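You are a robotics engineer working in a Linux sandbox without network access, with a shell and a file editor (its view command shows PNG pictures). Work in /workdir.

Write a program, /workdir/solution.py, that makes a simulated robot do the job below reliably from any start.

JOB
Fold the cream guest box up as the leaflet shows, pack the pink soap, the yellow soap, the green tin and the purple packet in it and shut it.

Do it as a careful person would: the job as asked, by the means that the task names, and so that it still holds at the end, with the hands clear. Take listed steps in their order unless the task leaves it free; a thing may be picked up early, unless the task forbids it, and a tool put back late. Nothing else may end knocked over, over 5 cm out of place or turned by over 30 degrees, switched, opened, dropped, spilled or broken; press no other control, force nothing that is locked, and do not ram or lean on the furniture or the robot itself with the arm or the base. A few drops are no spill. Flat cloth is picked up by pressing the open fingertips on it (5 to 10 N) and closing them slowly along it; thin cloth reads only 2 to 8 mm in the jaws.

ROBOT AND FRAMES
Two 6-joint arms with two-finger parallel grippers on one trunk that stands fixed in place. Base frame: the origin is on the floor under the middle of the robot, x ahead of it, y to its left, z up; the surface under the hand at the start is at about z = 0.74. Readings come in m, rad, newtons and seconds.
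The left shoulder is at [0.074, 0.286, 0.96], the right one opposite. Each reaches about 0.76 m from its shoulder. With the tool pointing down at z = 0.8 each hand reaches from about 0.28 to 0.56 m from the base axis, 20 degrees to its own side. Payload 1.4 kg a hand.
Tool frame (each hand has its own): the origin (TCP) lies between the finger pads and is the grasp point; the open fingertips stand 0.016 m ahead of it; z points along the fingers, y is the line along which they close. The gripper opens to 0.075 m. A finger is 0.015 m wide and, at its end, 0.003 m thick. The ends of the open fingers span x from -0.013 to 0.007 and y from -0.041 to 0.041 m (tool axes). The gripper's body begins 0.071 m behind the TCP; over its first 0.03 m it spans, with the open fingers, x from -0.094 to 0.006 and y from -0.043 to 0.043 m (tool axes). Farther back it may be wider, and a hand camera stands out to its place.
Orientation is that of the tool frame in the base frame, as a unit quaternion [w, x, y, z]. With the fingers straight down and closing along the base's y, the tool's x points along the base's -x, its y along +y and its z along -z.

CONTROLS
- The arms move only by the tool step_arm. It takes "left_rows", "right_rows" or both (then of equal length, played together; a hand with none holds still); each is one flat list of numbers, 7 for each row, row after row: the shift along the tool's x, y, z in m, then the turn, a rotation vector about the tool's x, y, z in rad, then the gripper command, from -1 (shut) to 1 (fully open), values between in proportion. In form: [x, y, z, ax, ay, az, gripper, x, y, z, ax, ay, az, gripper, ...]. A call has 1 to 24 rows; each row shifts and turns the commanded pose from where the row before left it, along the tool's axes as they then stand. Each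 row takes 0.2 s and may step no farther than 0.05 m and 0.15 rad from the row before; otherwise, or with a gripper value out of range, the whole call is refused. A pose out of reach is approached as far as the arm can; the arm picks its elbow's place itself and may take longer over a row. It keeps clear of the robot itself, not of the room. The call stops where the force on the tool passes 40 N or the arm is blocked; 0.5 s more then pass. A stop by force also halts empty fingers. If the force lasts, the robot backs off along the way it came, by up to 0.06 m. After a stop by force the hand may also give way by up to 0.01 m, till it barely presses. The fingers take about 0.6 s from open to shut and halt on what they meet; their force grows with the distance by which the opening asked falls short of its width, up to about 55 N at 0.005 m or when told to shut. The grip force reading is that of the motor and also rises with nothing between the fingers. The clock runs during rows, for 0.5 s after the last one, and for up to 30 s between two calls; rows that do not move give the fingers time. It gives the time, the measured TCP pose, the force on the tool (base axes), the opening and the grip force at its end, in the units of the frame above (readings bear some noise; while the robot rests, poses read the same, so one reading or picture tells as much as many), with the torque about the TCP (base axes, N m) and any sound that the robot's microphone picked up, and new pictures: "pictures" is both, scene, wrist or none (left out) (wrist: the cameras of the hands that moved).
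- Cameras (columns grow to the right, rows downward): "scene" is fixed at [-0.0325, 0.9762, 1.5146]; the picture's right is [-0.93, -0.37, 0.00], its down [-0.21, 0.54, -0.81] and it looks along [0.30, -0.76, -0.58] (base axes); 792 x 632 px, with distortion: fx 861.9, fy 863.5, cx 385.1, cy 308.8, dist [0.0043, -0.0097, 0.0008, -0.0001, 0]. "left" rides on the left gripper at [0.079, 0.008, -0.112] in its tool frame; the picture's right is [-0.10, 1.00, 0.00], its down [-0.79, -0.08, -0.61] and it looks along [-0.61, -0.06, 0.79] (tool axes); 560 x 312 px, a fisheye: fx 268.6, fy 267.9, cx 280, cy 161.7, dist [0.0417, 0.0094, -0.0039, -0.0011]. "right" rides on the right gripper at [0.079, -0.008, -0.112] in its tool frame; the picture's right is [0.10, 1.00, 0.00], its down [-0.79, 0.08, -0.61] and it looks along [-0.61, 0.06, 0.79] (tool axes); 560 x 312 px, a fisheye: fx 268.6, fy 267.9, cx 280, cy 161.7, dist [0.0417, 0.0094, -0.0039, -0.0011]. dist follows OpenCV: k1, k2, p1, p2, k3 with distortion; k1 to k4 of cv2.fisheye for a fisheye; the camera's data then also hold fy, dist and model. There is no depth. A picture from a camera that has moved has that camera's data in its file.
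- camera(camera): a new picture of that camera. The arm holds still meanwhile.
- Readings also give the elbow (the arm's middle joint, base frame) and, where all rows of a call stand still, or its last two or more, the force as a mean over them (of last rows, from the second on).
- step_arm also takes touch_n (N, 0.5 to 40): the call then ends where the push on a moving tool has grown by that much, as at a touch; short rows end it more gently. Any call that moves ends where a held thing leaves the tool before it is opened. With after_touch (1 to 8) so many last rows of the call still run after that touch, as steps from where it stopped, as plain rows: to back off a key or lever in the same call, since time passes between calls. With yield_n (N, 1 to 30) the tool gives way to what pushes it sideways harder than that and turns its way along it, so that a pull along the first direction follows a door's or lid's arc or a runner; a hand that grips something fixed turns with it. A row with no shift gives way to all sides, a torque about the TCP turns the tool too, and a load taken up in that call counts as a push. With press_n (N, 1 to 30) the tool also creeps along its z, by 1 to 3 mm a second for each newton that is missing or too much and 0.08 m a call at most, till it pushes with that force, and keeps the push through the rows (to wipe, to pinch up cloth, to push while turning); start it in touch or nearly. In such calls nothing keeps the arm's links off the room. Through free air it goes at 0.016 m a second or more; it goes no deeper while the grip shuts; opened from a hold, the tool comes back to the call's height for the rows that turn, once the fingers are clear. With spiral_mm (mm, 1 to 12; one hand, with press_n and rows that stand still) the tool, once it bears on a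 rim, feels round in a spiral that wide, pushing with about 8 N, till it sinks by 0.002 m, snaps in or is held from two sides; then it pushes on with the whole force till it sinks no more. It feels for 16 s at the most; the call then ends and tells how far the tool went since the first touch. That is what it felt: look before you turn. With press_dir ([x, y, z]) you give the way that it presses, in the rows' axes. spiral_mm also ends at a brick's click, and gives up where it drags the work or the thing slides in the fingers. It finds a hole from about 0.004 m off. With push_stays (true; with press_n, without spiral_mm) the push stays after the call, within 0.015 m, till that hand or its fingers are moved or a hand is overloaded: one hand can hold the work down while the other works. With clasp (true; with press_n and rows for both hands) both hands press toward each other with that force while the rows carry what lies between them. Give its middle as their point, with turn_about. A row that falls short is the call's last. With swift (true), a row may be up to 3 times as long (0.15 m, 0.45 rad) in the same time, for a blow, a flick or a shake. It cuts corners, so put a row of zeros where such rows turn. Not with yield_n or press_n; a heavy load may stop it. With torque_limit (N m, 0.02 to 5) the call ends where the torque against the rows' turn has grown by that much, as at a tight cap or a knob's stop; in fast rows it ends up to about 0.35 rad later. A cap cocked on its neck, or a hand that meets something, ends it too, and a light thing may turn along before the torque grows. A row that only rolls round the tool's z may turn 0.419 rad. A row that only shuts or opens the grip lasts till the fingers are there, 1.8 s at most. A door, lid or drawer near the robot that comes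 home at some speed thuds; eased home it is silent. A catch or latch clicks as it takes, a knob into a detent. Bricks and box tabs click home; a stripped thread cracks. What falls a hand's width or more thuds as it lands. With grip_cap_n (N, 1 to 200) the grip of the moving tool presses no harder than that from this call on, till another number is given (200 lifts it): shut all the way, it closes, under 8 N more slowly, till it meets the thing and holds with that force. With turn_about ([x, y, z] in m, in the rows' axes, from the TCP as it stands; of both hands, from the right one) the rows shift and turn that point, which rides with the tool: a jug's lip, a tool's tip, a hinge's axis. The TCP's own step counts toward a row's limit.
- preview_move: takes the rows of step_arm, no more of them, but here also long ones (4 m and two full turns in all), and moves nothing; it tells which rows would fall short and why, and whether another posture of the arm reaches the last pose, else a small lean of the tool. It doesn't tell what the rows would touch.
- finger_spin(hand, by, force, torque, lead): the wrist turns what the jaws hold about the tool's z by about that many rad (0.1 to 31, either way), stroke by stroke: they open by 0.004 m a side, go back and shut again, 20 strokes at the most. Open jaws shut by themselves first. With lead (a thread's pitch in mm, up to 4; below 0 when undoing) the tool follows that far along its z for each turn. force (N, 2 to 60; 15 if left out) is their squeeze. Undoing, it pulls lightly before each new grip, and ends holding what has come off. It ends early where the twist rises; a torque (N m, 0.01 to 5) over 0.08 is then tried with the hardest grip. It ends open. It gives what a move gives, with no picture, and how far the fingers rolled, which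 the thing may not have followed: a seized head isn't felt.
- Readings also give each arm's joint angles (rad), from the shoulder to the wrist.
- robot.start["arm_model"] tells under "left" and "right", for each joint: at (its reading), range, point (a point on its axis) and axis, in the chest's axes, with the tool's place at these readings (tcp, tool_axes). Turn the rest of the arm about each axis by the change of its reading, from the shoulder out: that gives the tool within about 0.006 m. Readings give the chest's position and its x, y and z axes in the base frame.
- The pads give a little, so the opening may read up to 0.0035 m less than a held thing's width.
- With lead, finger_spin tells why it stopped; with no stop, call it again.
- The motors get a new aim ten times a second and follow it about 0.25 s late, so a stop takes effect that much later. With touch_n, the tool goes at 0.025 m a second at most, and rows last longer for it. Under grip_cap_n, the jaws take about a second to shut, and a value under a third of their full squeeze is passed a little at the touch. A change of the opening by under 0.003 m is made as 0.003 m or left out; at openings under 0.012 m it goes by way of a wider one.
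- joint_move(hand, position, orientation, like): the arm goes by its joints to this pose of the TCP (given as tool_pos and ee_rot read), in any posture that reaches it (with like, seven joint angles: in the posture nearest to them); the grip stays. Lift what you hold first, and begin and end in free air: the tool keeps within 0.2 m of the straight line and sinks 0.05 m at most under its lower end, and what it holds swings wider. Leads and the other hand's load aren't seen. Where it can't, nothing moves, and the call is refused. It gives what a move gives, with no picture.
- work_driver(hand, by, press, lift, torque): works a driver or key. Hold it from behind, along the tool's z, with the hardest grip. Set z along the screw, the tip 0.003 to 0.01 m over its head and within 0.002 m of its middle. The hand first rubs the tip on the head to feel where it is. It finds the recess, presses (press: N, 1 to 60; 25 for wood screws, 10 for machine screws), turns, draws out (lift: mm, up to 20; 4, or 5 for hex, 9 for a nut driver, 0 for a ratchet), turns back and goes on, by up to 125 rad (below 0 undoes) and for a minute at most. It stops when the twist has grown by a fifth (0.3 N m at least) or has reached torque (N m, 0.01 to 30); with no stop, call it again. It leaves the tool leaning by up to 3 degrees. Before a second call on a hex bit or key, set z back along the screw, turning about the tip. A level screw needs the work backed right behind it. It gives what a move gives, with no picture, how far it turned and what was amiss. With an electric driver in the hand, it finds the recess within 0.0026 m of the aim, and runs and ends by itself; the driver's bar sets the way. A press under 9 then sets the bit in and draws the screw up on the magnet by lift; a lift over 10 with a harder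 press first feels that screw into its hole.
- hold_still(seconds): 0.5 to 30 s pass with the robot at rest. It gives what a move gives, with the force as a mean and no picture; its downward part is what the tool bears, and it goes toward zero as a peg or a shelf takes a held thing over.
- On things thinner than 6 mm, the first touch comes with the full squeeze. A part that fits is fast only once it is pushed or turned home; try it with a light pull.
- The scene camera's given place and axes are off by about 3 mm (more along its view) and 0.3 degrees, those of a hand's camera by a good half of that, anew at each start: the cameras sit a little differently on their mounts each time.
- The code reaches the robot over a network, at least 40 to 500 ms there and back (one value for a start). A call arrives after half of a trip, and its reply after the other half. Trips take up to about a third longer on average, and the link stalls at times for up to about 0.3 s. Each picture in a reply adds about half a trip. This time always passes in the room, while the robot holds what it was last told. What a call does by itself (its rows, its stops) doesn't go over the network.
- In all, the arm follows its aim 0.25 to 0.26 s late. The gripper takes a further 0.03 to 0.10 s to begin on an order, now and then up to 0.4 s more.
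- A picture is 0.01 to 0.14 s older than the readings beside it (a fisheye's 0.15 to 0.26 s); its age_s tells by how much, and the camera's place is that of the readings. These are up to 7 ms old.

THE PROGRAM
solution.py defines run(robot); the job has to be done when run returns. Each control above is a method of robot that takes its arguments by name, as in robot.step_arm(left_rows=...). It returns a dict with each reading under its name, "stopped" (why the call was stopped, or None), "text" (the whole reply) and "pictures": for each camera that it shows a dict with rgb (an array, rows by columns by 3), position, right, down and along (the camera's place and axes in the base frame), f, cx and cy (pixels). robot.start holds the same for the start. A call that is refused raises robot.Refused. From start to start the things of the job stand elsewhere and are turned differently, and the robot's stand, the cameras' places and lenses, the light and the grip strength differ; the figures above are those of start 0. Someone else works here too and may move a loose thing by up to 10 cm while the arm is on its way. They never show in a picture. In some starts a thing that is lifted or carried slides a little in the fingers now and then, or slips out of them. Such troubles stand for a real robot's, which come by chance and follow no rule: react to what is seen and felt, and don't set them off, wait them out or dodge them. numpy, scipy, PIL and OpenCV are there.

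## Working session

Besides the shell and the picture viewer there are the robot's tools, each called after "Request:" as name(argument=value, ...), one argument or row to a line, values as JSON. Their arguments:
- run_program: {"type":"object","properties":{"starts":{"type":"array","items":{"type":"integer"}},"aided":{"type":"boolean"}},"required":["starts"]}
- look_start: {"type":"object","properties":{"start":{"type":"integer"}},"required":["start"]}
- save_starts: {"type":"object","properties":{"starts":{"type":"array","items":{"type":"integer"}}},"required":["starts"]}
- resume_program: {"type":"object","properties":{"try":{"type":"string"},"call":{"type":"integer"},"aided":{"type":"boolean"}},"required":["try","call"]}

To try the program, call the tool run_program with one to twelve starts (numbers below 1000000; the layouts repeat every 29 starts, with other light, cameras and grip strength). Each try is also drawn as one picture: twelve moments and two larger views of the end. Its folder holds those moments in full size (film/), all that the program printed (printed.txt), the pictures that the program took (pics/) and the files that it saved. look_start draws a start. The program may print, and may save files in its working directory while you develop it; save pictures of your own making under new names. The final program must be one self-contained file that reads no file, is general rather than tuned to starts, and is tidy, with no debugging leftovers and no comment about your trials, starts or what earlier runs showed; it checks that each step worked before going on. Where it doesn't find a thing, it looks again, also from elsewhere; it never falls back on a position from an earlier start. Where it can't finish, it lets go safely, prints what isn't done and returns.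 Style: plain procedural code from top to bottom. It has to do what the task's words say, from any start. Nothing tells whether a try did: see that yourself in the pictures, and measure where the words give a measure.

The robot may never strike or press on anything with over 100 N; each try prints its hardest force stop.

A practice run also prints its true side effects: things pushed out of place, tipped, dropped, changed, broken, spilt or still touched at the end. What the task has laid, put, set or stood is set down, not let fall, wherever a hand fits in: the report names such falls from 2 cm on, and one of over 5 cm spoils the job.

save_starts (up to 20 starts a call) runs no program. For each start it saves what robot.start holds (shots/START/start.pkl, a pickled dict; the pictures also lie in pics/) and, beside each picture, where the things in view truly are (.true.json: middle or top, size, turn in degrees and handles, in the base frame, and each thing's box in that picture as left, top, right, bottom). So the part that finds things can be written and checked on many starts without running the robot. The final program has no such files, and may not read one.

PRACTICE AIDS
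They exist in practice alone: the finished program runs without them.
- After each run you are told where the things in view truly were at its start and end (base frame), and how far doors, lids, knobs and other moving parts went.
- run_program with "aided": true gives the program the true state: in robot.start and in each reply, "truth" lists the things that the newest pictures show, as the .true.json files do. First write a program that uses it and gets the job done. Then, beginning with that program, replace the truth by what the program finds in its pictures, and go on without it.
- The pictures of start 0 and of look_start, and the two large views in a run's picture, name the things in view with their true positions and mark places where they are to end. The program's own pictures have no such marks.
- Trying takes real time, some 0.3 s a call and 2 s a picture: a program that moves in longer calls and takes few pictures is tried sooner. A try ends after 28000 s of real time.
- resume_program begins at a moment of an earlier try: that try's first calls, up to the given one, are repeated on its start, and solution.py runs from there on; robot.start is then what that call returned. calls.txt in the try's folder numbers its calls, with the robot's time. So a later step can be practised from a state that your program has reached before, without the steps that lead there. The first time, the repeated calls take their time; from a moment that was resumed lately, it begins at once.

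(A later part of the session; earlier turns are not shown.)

```bash
cd /workdir; ls runs | tail -5
```

```text
050_start0
051_start0
052_start0
053_start0
054_start0
```

```bash
cd /workdir; cat dev/lib.py
```

```text
import numpy as np, cv2, time, pickle
from scipy.spatial.transform import Rotation as Rot
np.set_printoptions(precision=1, suppress=True, linewidth=200)
S = {}
HANDS = ('left', 'right')
def quat(q): return Rot.from_quat([q[1], q[2], q[3], q[0]]).as_matrix()
def rv(v): return Rot.from_rotvec(v).as_matrix()
def rz(d): return rv([0, 0, np.radians(d)])
def ry(d): return rv([0, np.radians(d), 0])
def rx(d): return rv([np.radians(d), 0, 0])
DOWN = np.diag([-1., 1, -1])
TIP = np.array([0.002, 0, 0.016])
def log(*a):
    with open('log.txt', 'a') as f: print(*a, file=f)
JN = [0, 1, 3, 4, 5, 6]
def skew(a): return np.array([[0, -a[2], a[1]], [a[2], 0, -a[0]], [-a[1], a[0], 0]])
def load_arms(st):
    arms = {}
    c = np.array(st['chest position']); A = np.array(st['chest axes']).T
    for h, m in st['arm_model'].items():
        ax = np.array(m['axis'])[JN] @ A.T; ax /= np.linalg.norm(ax, axis=1)[:, None]
        K = np.array([skew(a) for a in ax])
        arms[h] = dict(at=np.array(m['at'])[JN], rng=np.array(m['range'])[JN], pt=np.array(m['point'])[JN] @ A.T + c, ax=ax, K=K, K2=K @ K,
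                       tcp=A @ np.array(m['tcp']) + c, R=Rot.from_matrix(A @ np.array(m['tool_axes']).T).as_matrix())
    return arms
def fk(arm, q):
    R = np.eye(3); t = np.zeros(3); pts = []; axs = []
    d = q - arm['at']
    E = np.eye(3) + np.sin(d)[:, None, None] * arm['K'] + (1 - np.cos(d))[:, None, None] * arm['K2']
    for i in range(6):
        p = R @ arm['pt'][i] + t
        pts.append(p); axs.append(R @ arm['ax'][i])
        R = R @ E[i]; t = p - R @ arm['pt'][i]
    return R @ arm['tcp'] + t, R @ arm['R'], np.array(pts), np.array(axs)
def ik(arm, p, R, q):
    q = np.array(q, float)
    for it in range(60):
        p1, R1, pts, axs = fk(arm, q)
        e = np.r_[p - p1, 0.2 * Rot.from_matrix(R @ R1.T).as_rotvec()]
        if np.linalg.norm(e) < 2e-5: break
        J = np.vstack([np.cross(axs, p1 - pts).T, 0.2 * axs.T])
        dq = np.linalg.solve(J.T @ J + 1e-5 * np.eye(6), J.T @ e)
        q = q + dq * min(1, 0.4 / np.abs(dq).max()); q[2] = max(q[2], -0.1)
    margin = min((q - arm['rng'][:, 0]).min(), (arm['rng'][:, 1] - q).min())
    return q, (margin if np.linalg.norm(e) < 1e-3 else -9)
Q0 = np.array([0, 0.5, 1.3, 1.0, 1.57, 0])
CAL = {0.377: dict(left=[-4.4, 1.4, 5.5, -50.3, 0.5, 44.3, -10.2, -1.1, 0.5, 2.2, -18.0], right=[-2.2, -0.9, 8.0, -95.9, -2.7, -24.8, -20.1, -0.1, 2.1, -12.5, -20.5]),
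       0.41: dict(left=[6.7, -5.7, 7.0, -75.3, 37.1, -1.9, -15.5, -4.3, 1.1, 6.6, -11.4], right=[9.6, -12.6, 4.8, 7.9, 28.3, 12.8, 4.8, -0.6, -1.7, -8.6, -10.3]),
       0.461: dict(left=[-11.6, -9.2, 5.5, -7.3, -36.6, -11.3, -0.3, 0.2, -2.1, 6.6, -8.9], right=[5.5, -8.4, 4.5, 30.5, 28.7, -42.3, 9.1, 2.9, -1.9, -6.1, -12.9]),
       0.403: dict(left=[-8.5, 0.9, 7.2, -22.8, -8.3, -13.4, -3.5, -4.0, -0.1, 8.4, -18.5], right=[0.9, -3.6, 5.0, -5.2, -17.0, -2.1, 2.9, -4.2, -2.1, -8.5, -16.6])}
FLEX = np.array([0, .74, .74, 5, 5, 0]) / 1e3; PLAY = np.array([1.5, .6, .5, .3, 0, 0]) / 1e3
def sag(arm, q):
    p, R, pts, axs = fk(arm, q)
    cm = np.array([(pts[1] + pts[2]) / 2, (pts[2] + pts[3]) / 2, pts[3], pts[4], pts[5] + R[:, 2] * 0.03]); w = 9.81 * np.array([1.47, 0.98, 0.47, 0.4, 0.7])
    lever = np.array([w[max(j - 1, 0):] @ (cm[max(j - 1, 0):] - pts[j]) for j in range(6)])
    return FLEX * (lever[:, 0] * axs[:, 1] - lever[:, 1] * axs[:, 0])
def true_arm(arm, y):
    Rb = rv([y[9], y[10], 0]); o = arm['pt'][0]; ax = arm['ax'] @ Rb.T; K = np.array([skew(a) for a in ax])
    return dict(arm, at=arm['at'] - y[:6], pt=(arm['pt'] - o) @ Rb.T + o + y[6:9], ax=ax, K=K, K2=K @ K, tcp=Rb @ (arm['tcp'] - o) + o + y[6:9], R=Rb @ arm['R'])
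KP = np.array([80, 80, 80, 10, 10, 10.]); LAG = np.array([2.2, 6.5, 5, 3.5, 4, 4.5]) / 1e3
def read_q(h):
    r = S['r']; return ik(S['arm'][h], np.array(r[h + '_tool_pos']), quat(r[h + '_ee_rot']), np.array(r[h + '_joint angles'])[JN])[0]
def init(robot):
    key = [t for t in robot.start['truth'] if t['name'] == 'cream guest box'][0]['centre'][0]; key = globals().get('KEY', key); S['key'] = key
    S['robot'] = robot; S['r'] = robot.start; S['arm'] = load_arms(robot.start)
    S['cmd'] = {h: (np.array(S['r'][h + '_tool_pos']), quat(S['r'][h + '_ee_rot'])) for h in HANDS}
    S['gap'] = {h: S['r'][h + '_gripper_width'] * 1e3 for h in HANDS}
    S['true'] = {h: true_arm(S['arm'][h], np.array(CAL[key][h]) / 1e3) for h in HANDS}
    S['off'] = {h: sag(S['arm'][h], read_q(h)) for h in HANDS}
    S['q'] = {h: read_q(h) + S['off'][h] for h in HANDS}
    S['F'] = {h: np.zeros(3) for h in HANDS}; S['s'] = {h: np.zeros(6) for h in HANDS}; S['trace'] = []
    S['side'] = {h: 0 for h in HANDS}; S['shut'] = {h: False for h in HANDS}; S['T'] = {}; note(robot.start); frame()
def note(r):
    for t in r.get('truth', []): S['T'][t['name'].replace('cream guest box ', '')] = t
def frame():
    b = S['T']['cream guest box']; S['c'] = np.array(b['centre'][:2] + [0.74]); S['B'] = rz(b['yaw'])
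def ref(h, gap): return TIP + [0, S['side'][h] * gap / 2e3, 0]
def tobox(h, q, gap):
    p, R = fk(S['true'][h], q)[:2]; return S['B'].T @ (p + R @ ref(h, gap) - S['c']) * 1e3, S['B'].T @ R
def aim(h): return tobox(h, S['q'][h], S['gap'][h])
def tip(h): return tobox(h, read_q(h) + S['off'][h], S['r'][h + '_gripper_width'] * 1e3)
def att(yaw, lean=0, toward=0):
    """yaw: heading of the finger's wide side; the body leans by lean toward that heading"""
    return rz(toward) @ ry(lean) @ rz(yaw - toward) @ DOWN
def go(speed=36, turn=7.5, pics=None, cap=None, **paths):
    """paths: hand=[(p, R, gap), ...] in the box frame; None keeps a value"""
    K = max(len(v) for v in paths.values()); cur = {h: (*aim(h), S['gap'][h], S['F'][h]) for h in paths}; rows = {h: [] for h in paths}; S['plan'] = {h: [] for h in paths}
    for k in range(K):
        nxt = {}
        for h, v in paths.items():
            w = (tuple(v[min(k, len(v) - 1)]) + (None, None, None))[:4]
            nxt[h] = tuple(c if x is None else np.array(x, float) for c, x in zip(cur[h], w))
        W = {h: Rot.from_matrix(cur[h][1].T @ nxt[h][1]).as_rotvec() for h in paths}
        n = int(np.ceil(max(max(np.linalg.norm(nxt[h][0] - cur[h][0]) / speed, np.degrees(np.linalg.norm(W[h])) / turn + .6 * np.linalg.norm(((nxt[h][3] - cur[h][3]) @ cur[h][1])[:2]), np.linalg.norm((nxt[h][3] - cur[h][3]) @ cur[h][1] / [2.5, 2.5, 6]), 1) for h in paths)))
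        for h in paths:
            worst = 9
            for i in range(1, n + 1):
                s = i / n; S['gap'][h] = float(cur[h][2] * (1 - s) + nxt[h][2] * s); t = ref(h, S['gap'][h]); R = S['B'] @ cur[h][1] @ rv(W[h] * s); p = S['c'] + S['B'] @ (cur[h][0] * (1 - s) + nxt[h][0] * s) / 1e3 - R @ t
                q, m = ik(S['true'][h], p, R, S['q'][h]); S['s'][h] = np.clip(S['s'][h] + (q - S['q'][h]) / 0.004, -1, 1); S['q'][h] = q; S['plan'][h].append(q)
                S['F'][h] = cur[h][3] * (1 - s) + nxt[h][3] * s; _, _, pts, axs = fk(S['true'][h], q)
                tau = np.cross(axs, p + R @ t - pts) @ (S['B'] @ S['F'][h]); S['off'][h] = sag(S['arm'][h], q) - FLEX * tau - PLAY * S['s'][h]
                qc = q - S['off'][h] + tau / KP + LAG * S['s'][h]; rg = S['arm'][h]['rng']
                worst = min(worst, m if m == -9 else min((qc - rg[:, 0]).min(), (rg[:, 1] - qc).min()))
                rows[h].append((*fk(S['arm'][h], qc)[:2], -1 if S['shut'][h] else np.clip(S['gap'][h] / 37.5 - 1, -1, 1)))
            if worst < 0.0:
                S['lim'] = S.get('lim', 0) + 1
                if S['lim'] < 4 or type(S['robot']).__name__ == 'Fake': log('LIMIT', h, nxt[h][0], round(worst, 2), np.degrees(qc).round())
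                elif worst < -0.2: raise RuntimeError('limit')
        cur = nxt
    while rows[h]:
        kw = {g + '_rows': [] for g in paths}; used = []; i = 0
        while len(used) < 24 and i < len(rows[h]):
            step = {g: np.r_[S['cmd'][g][1].T @ (rows[g][i][0] - S['cmd'][g][0]), Rot.from_matrix(S['cmd'][g][1].T @ rows[g][i][1]).as_rotvec()] for g in paths}
            over = max(1, *[max(np.linalg.norm(v[:3]) / .049, np.linalg.norm(v[3:]) / .149) for v in step.values()])
            for g in paths:
                v = step[g] / over; p0, R0 = S['cmd'][g]; S['cmd'][g] = (p0 + R0 @ v[:3], R0 @ rv(v[3:])); kw[g + '_rows'] += [*map(float, v), float(rows[g][i][2])]
            used.append(i); i += over == 1
        if pics and i == len(rows[h]): kw['pictures'] = pics
        if cap: kw['grip_cap_n'] = cap
        S['r'] = S['robot'].step_arm(**kw); note(S['r'])
        extra = [l for l in S['r']['text'].split('\n') if not l.startswith(('time_s', 'left_', 'right_', 'chest', 'stops so')) and 'joints allow' not in l]
        if extra or S['r']['stopped']: log('   !!', [e[:70] for e in extra])
        S['clicks'] = S.get('clicks', 0) + S['r']['text'].count('click')
        if 'out of reach' in S['r']['text']: S['lost'] = S.get('lost', set()) | set(paths)
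        if S['r']['stopped']:
            for g in paths: S['cmd'][g] = (np.array(S['r'][g + '_tool_pos']), quat(S['r'][g + '_ee_rot']))
            if 'left the tool' not in S['r']['text']: raise RuntimeError('stopped')
            i = used[int(S['r']['text'].split('stopped in row ')[1].split()[0]) - 1]
        for g in paths: rows[g] = rows[g][i:]
    snap(); return True
SNAP = {}
def snap(): SNAP[round(S['r']['time_s'], 1)] = pickle.dumps({k: v for k, v in S.items() if k not in ('robot', 'r', 'arm', 'true', 'trace', 'plan')})
def run(robot):
    init(robot)
    if 'FROM' in globals():
        d = pickle.load(open(f'/workdir/runs/{FROM}/states.pkl', 'rb')); t = robot.start['time_s'] or AT
        S.update(pickle.loads(d[max(k for k in d if k < t + .2)]))
        if hasattr(type(robot), 'dry'): robot.c = dict(S['cmd']); robot.q = dict(S['q']); robot.g = dict(S['gap']); robot.r['truth'] = list(S['T'].values())
    try: main(robot)
    except RuntimeError as e: log('ERR', e)
    finally: pickle.dump(SNAP, open('states.pkl', 'wb'))
N = None
def look(*cams):
    for c in cams: note(S['robot'].camera(camera=c))
SHORT = {'left side': 'LS', 'right side': 'RS', 'left front ear': 'lfe', 'right front ear': 'rfe', 'left back ear': 'lbe', 'right back ear': 'rbe', 'front wall': 'FW', 'wall top': 'WT', 'inner wall': 'IW', 'back wall': 'BW', 'lid': 'LID', 'left lid wing': 'lw', 'right lid wing': 'rw', 'lid flap': 'fl'}
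def show(tag, *hs):
    r = S['r']; b = S['T']['cream guest box']; d = S['B'].T @ (b['centre'] - S['c']) * 1e3
    log(f"{r['time_s']:.0f} {tag}", *[h[0] + ':' + ','.join(f'{x:.1f}' for x in tip(h)[0]) + ' F' + ','.join(f'{x:.0f}' for x in S['B'].T @ r[h + '_wrist_force']) + (f" g{r[h + '_gripper_width'] * 1e3:.1f}/{r[h + '_gripper_force']:.0f}" if r[h + '_gripper_width'] > .001 else '') for h in hs], *(['box', d.round().astype(int), b['yaw'], b['tilt']] if abs(d).max() > 2.1 or abs(rz(b['yaw']) - S['B']).max() > .02 else []),
        changed())
def _line(a, b, r, n): return [[*p, r] for p in np.linspace(a, b, n)]
def hand_balls(gap):
    b = _line([-44, 0, -165], [-44, 0, -110], 33, 3) + _line([-10, 0, -112], [70, 0, -112], 7, 6) + [[82, 0, -116, 17]]
    for y in (-25, 0, 25): b += _line([-78, y, -80], [-10, y, -80], 19, 4)
    for s in (-1, 1):
        for z, x0, t in ((13, -3, 3), (7, -9, 4), (0, -17, 5.5), (-10, -28, 7.5), (-20, -40, 11.5), (-32, -55, 17), (-52, -94, 23)):
            b += _line([x0 + t / 2, s * (gap + t) / 2, z], [6 - t / 2, s * (gap + t) / 2, z], t / 2, 5)
    return np.array(b) / 1e3
def balls(arm, q, gap):
    p, R, pts, axs = fk(arm, q); hb = hand_balls(gap)
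    f = pts[3] - pts[2]; f /= np.linalg.norm(f); up = np.cross(f, axs[2]); w = p + R @ [-0.044, 0, -0.165]; o = pts[4] - w; o /= np.linalg.norm(o)
    b = _line(pts[1] * .3 + pts[2] * .7, pts[2], .045, 2) + _line(pts[2] + .058 * up + .015 * f, pts[3], .036, 8) + _line(pts[3] + .035 * o, w + .06 * o, .036, 3)
    return np.vstack([b, np.c_[hb[:, :3] @ R.T + p, hb[:, 3]]])
def apart(a, b): return (np.linalg.norm(a[:, None, :3] - b[None, :, :3], axis=2) - a[:, None, 3] - b[None, :, 3]).min()
def shelf(a): return (np.linalg.norm(np.maximum(abs(a[:, :3] - [0.04, 0, 0.83]) - [0.12, 0.43, 0.03], 0), axis=1) - a[:, 3])[2:].min()
def cs(a): return np.array([np.cos(np.radians(a)), np.sin(np.radians(a))])
def ang(n): return S['T'][n]['now']
def det(tag, h='left'):
    r = S['r']; p, R = tip(h); g = r[h + '_gripper_width'] * 1e3; o = p - R[:, 1] * S['side'][h] * g; F = S['B'].T @ r[h + '_wrist_force']
    M = S['B'].T @ r[h + '_ft_torque'] - np.cross(R @ ref(h, g), F); b = S['T']['cream guest box']; d = S['B'].T @ (b['centre'] - S['c']) * 1e3
    f = lambda v, n=1: ','.join(f'{x:.{n}f}' for x in v)
    log(f"{r['time_s']:.0f} {tag} ref={f(p)} oth={f(o)} g={g:.1f}/{r[h + '_gripper_force']:.0f} F={f(F, 0)} M={f(M)} box={f(d[:2], 0)}", changed())
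def fake(x,y,yaw):
    if type(S['robot']).__name__=='Fake': S['T']['cream guest box'].update(centre=[x,y,.741],yaw=yaw)
def changed():
    old = S.setdefault('old', {}); out = []
    for k, v in SHORT.items():
        if k in S['T'] and abs(S['T'][k]['now'] - old.get(k, 0)) > 1.4: old[k] = S['T'][k]['now']; out.append(f'{v}={old[k]:.0f}')
    return ' '.join(out)
```

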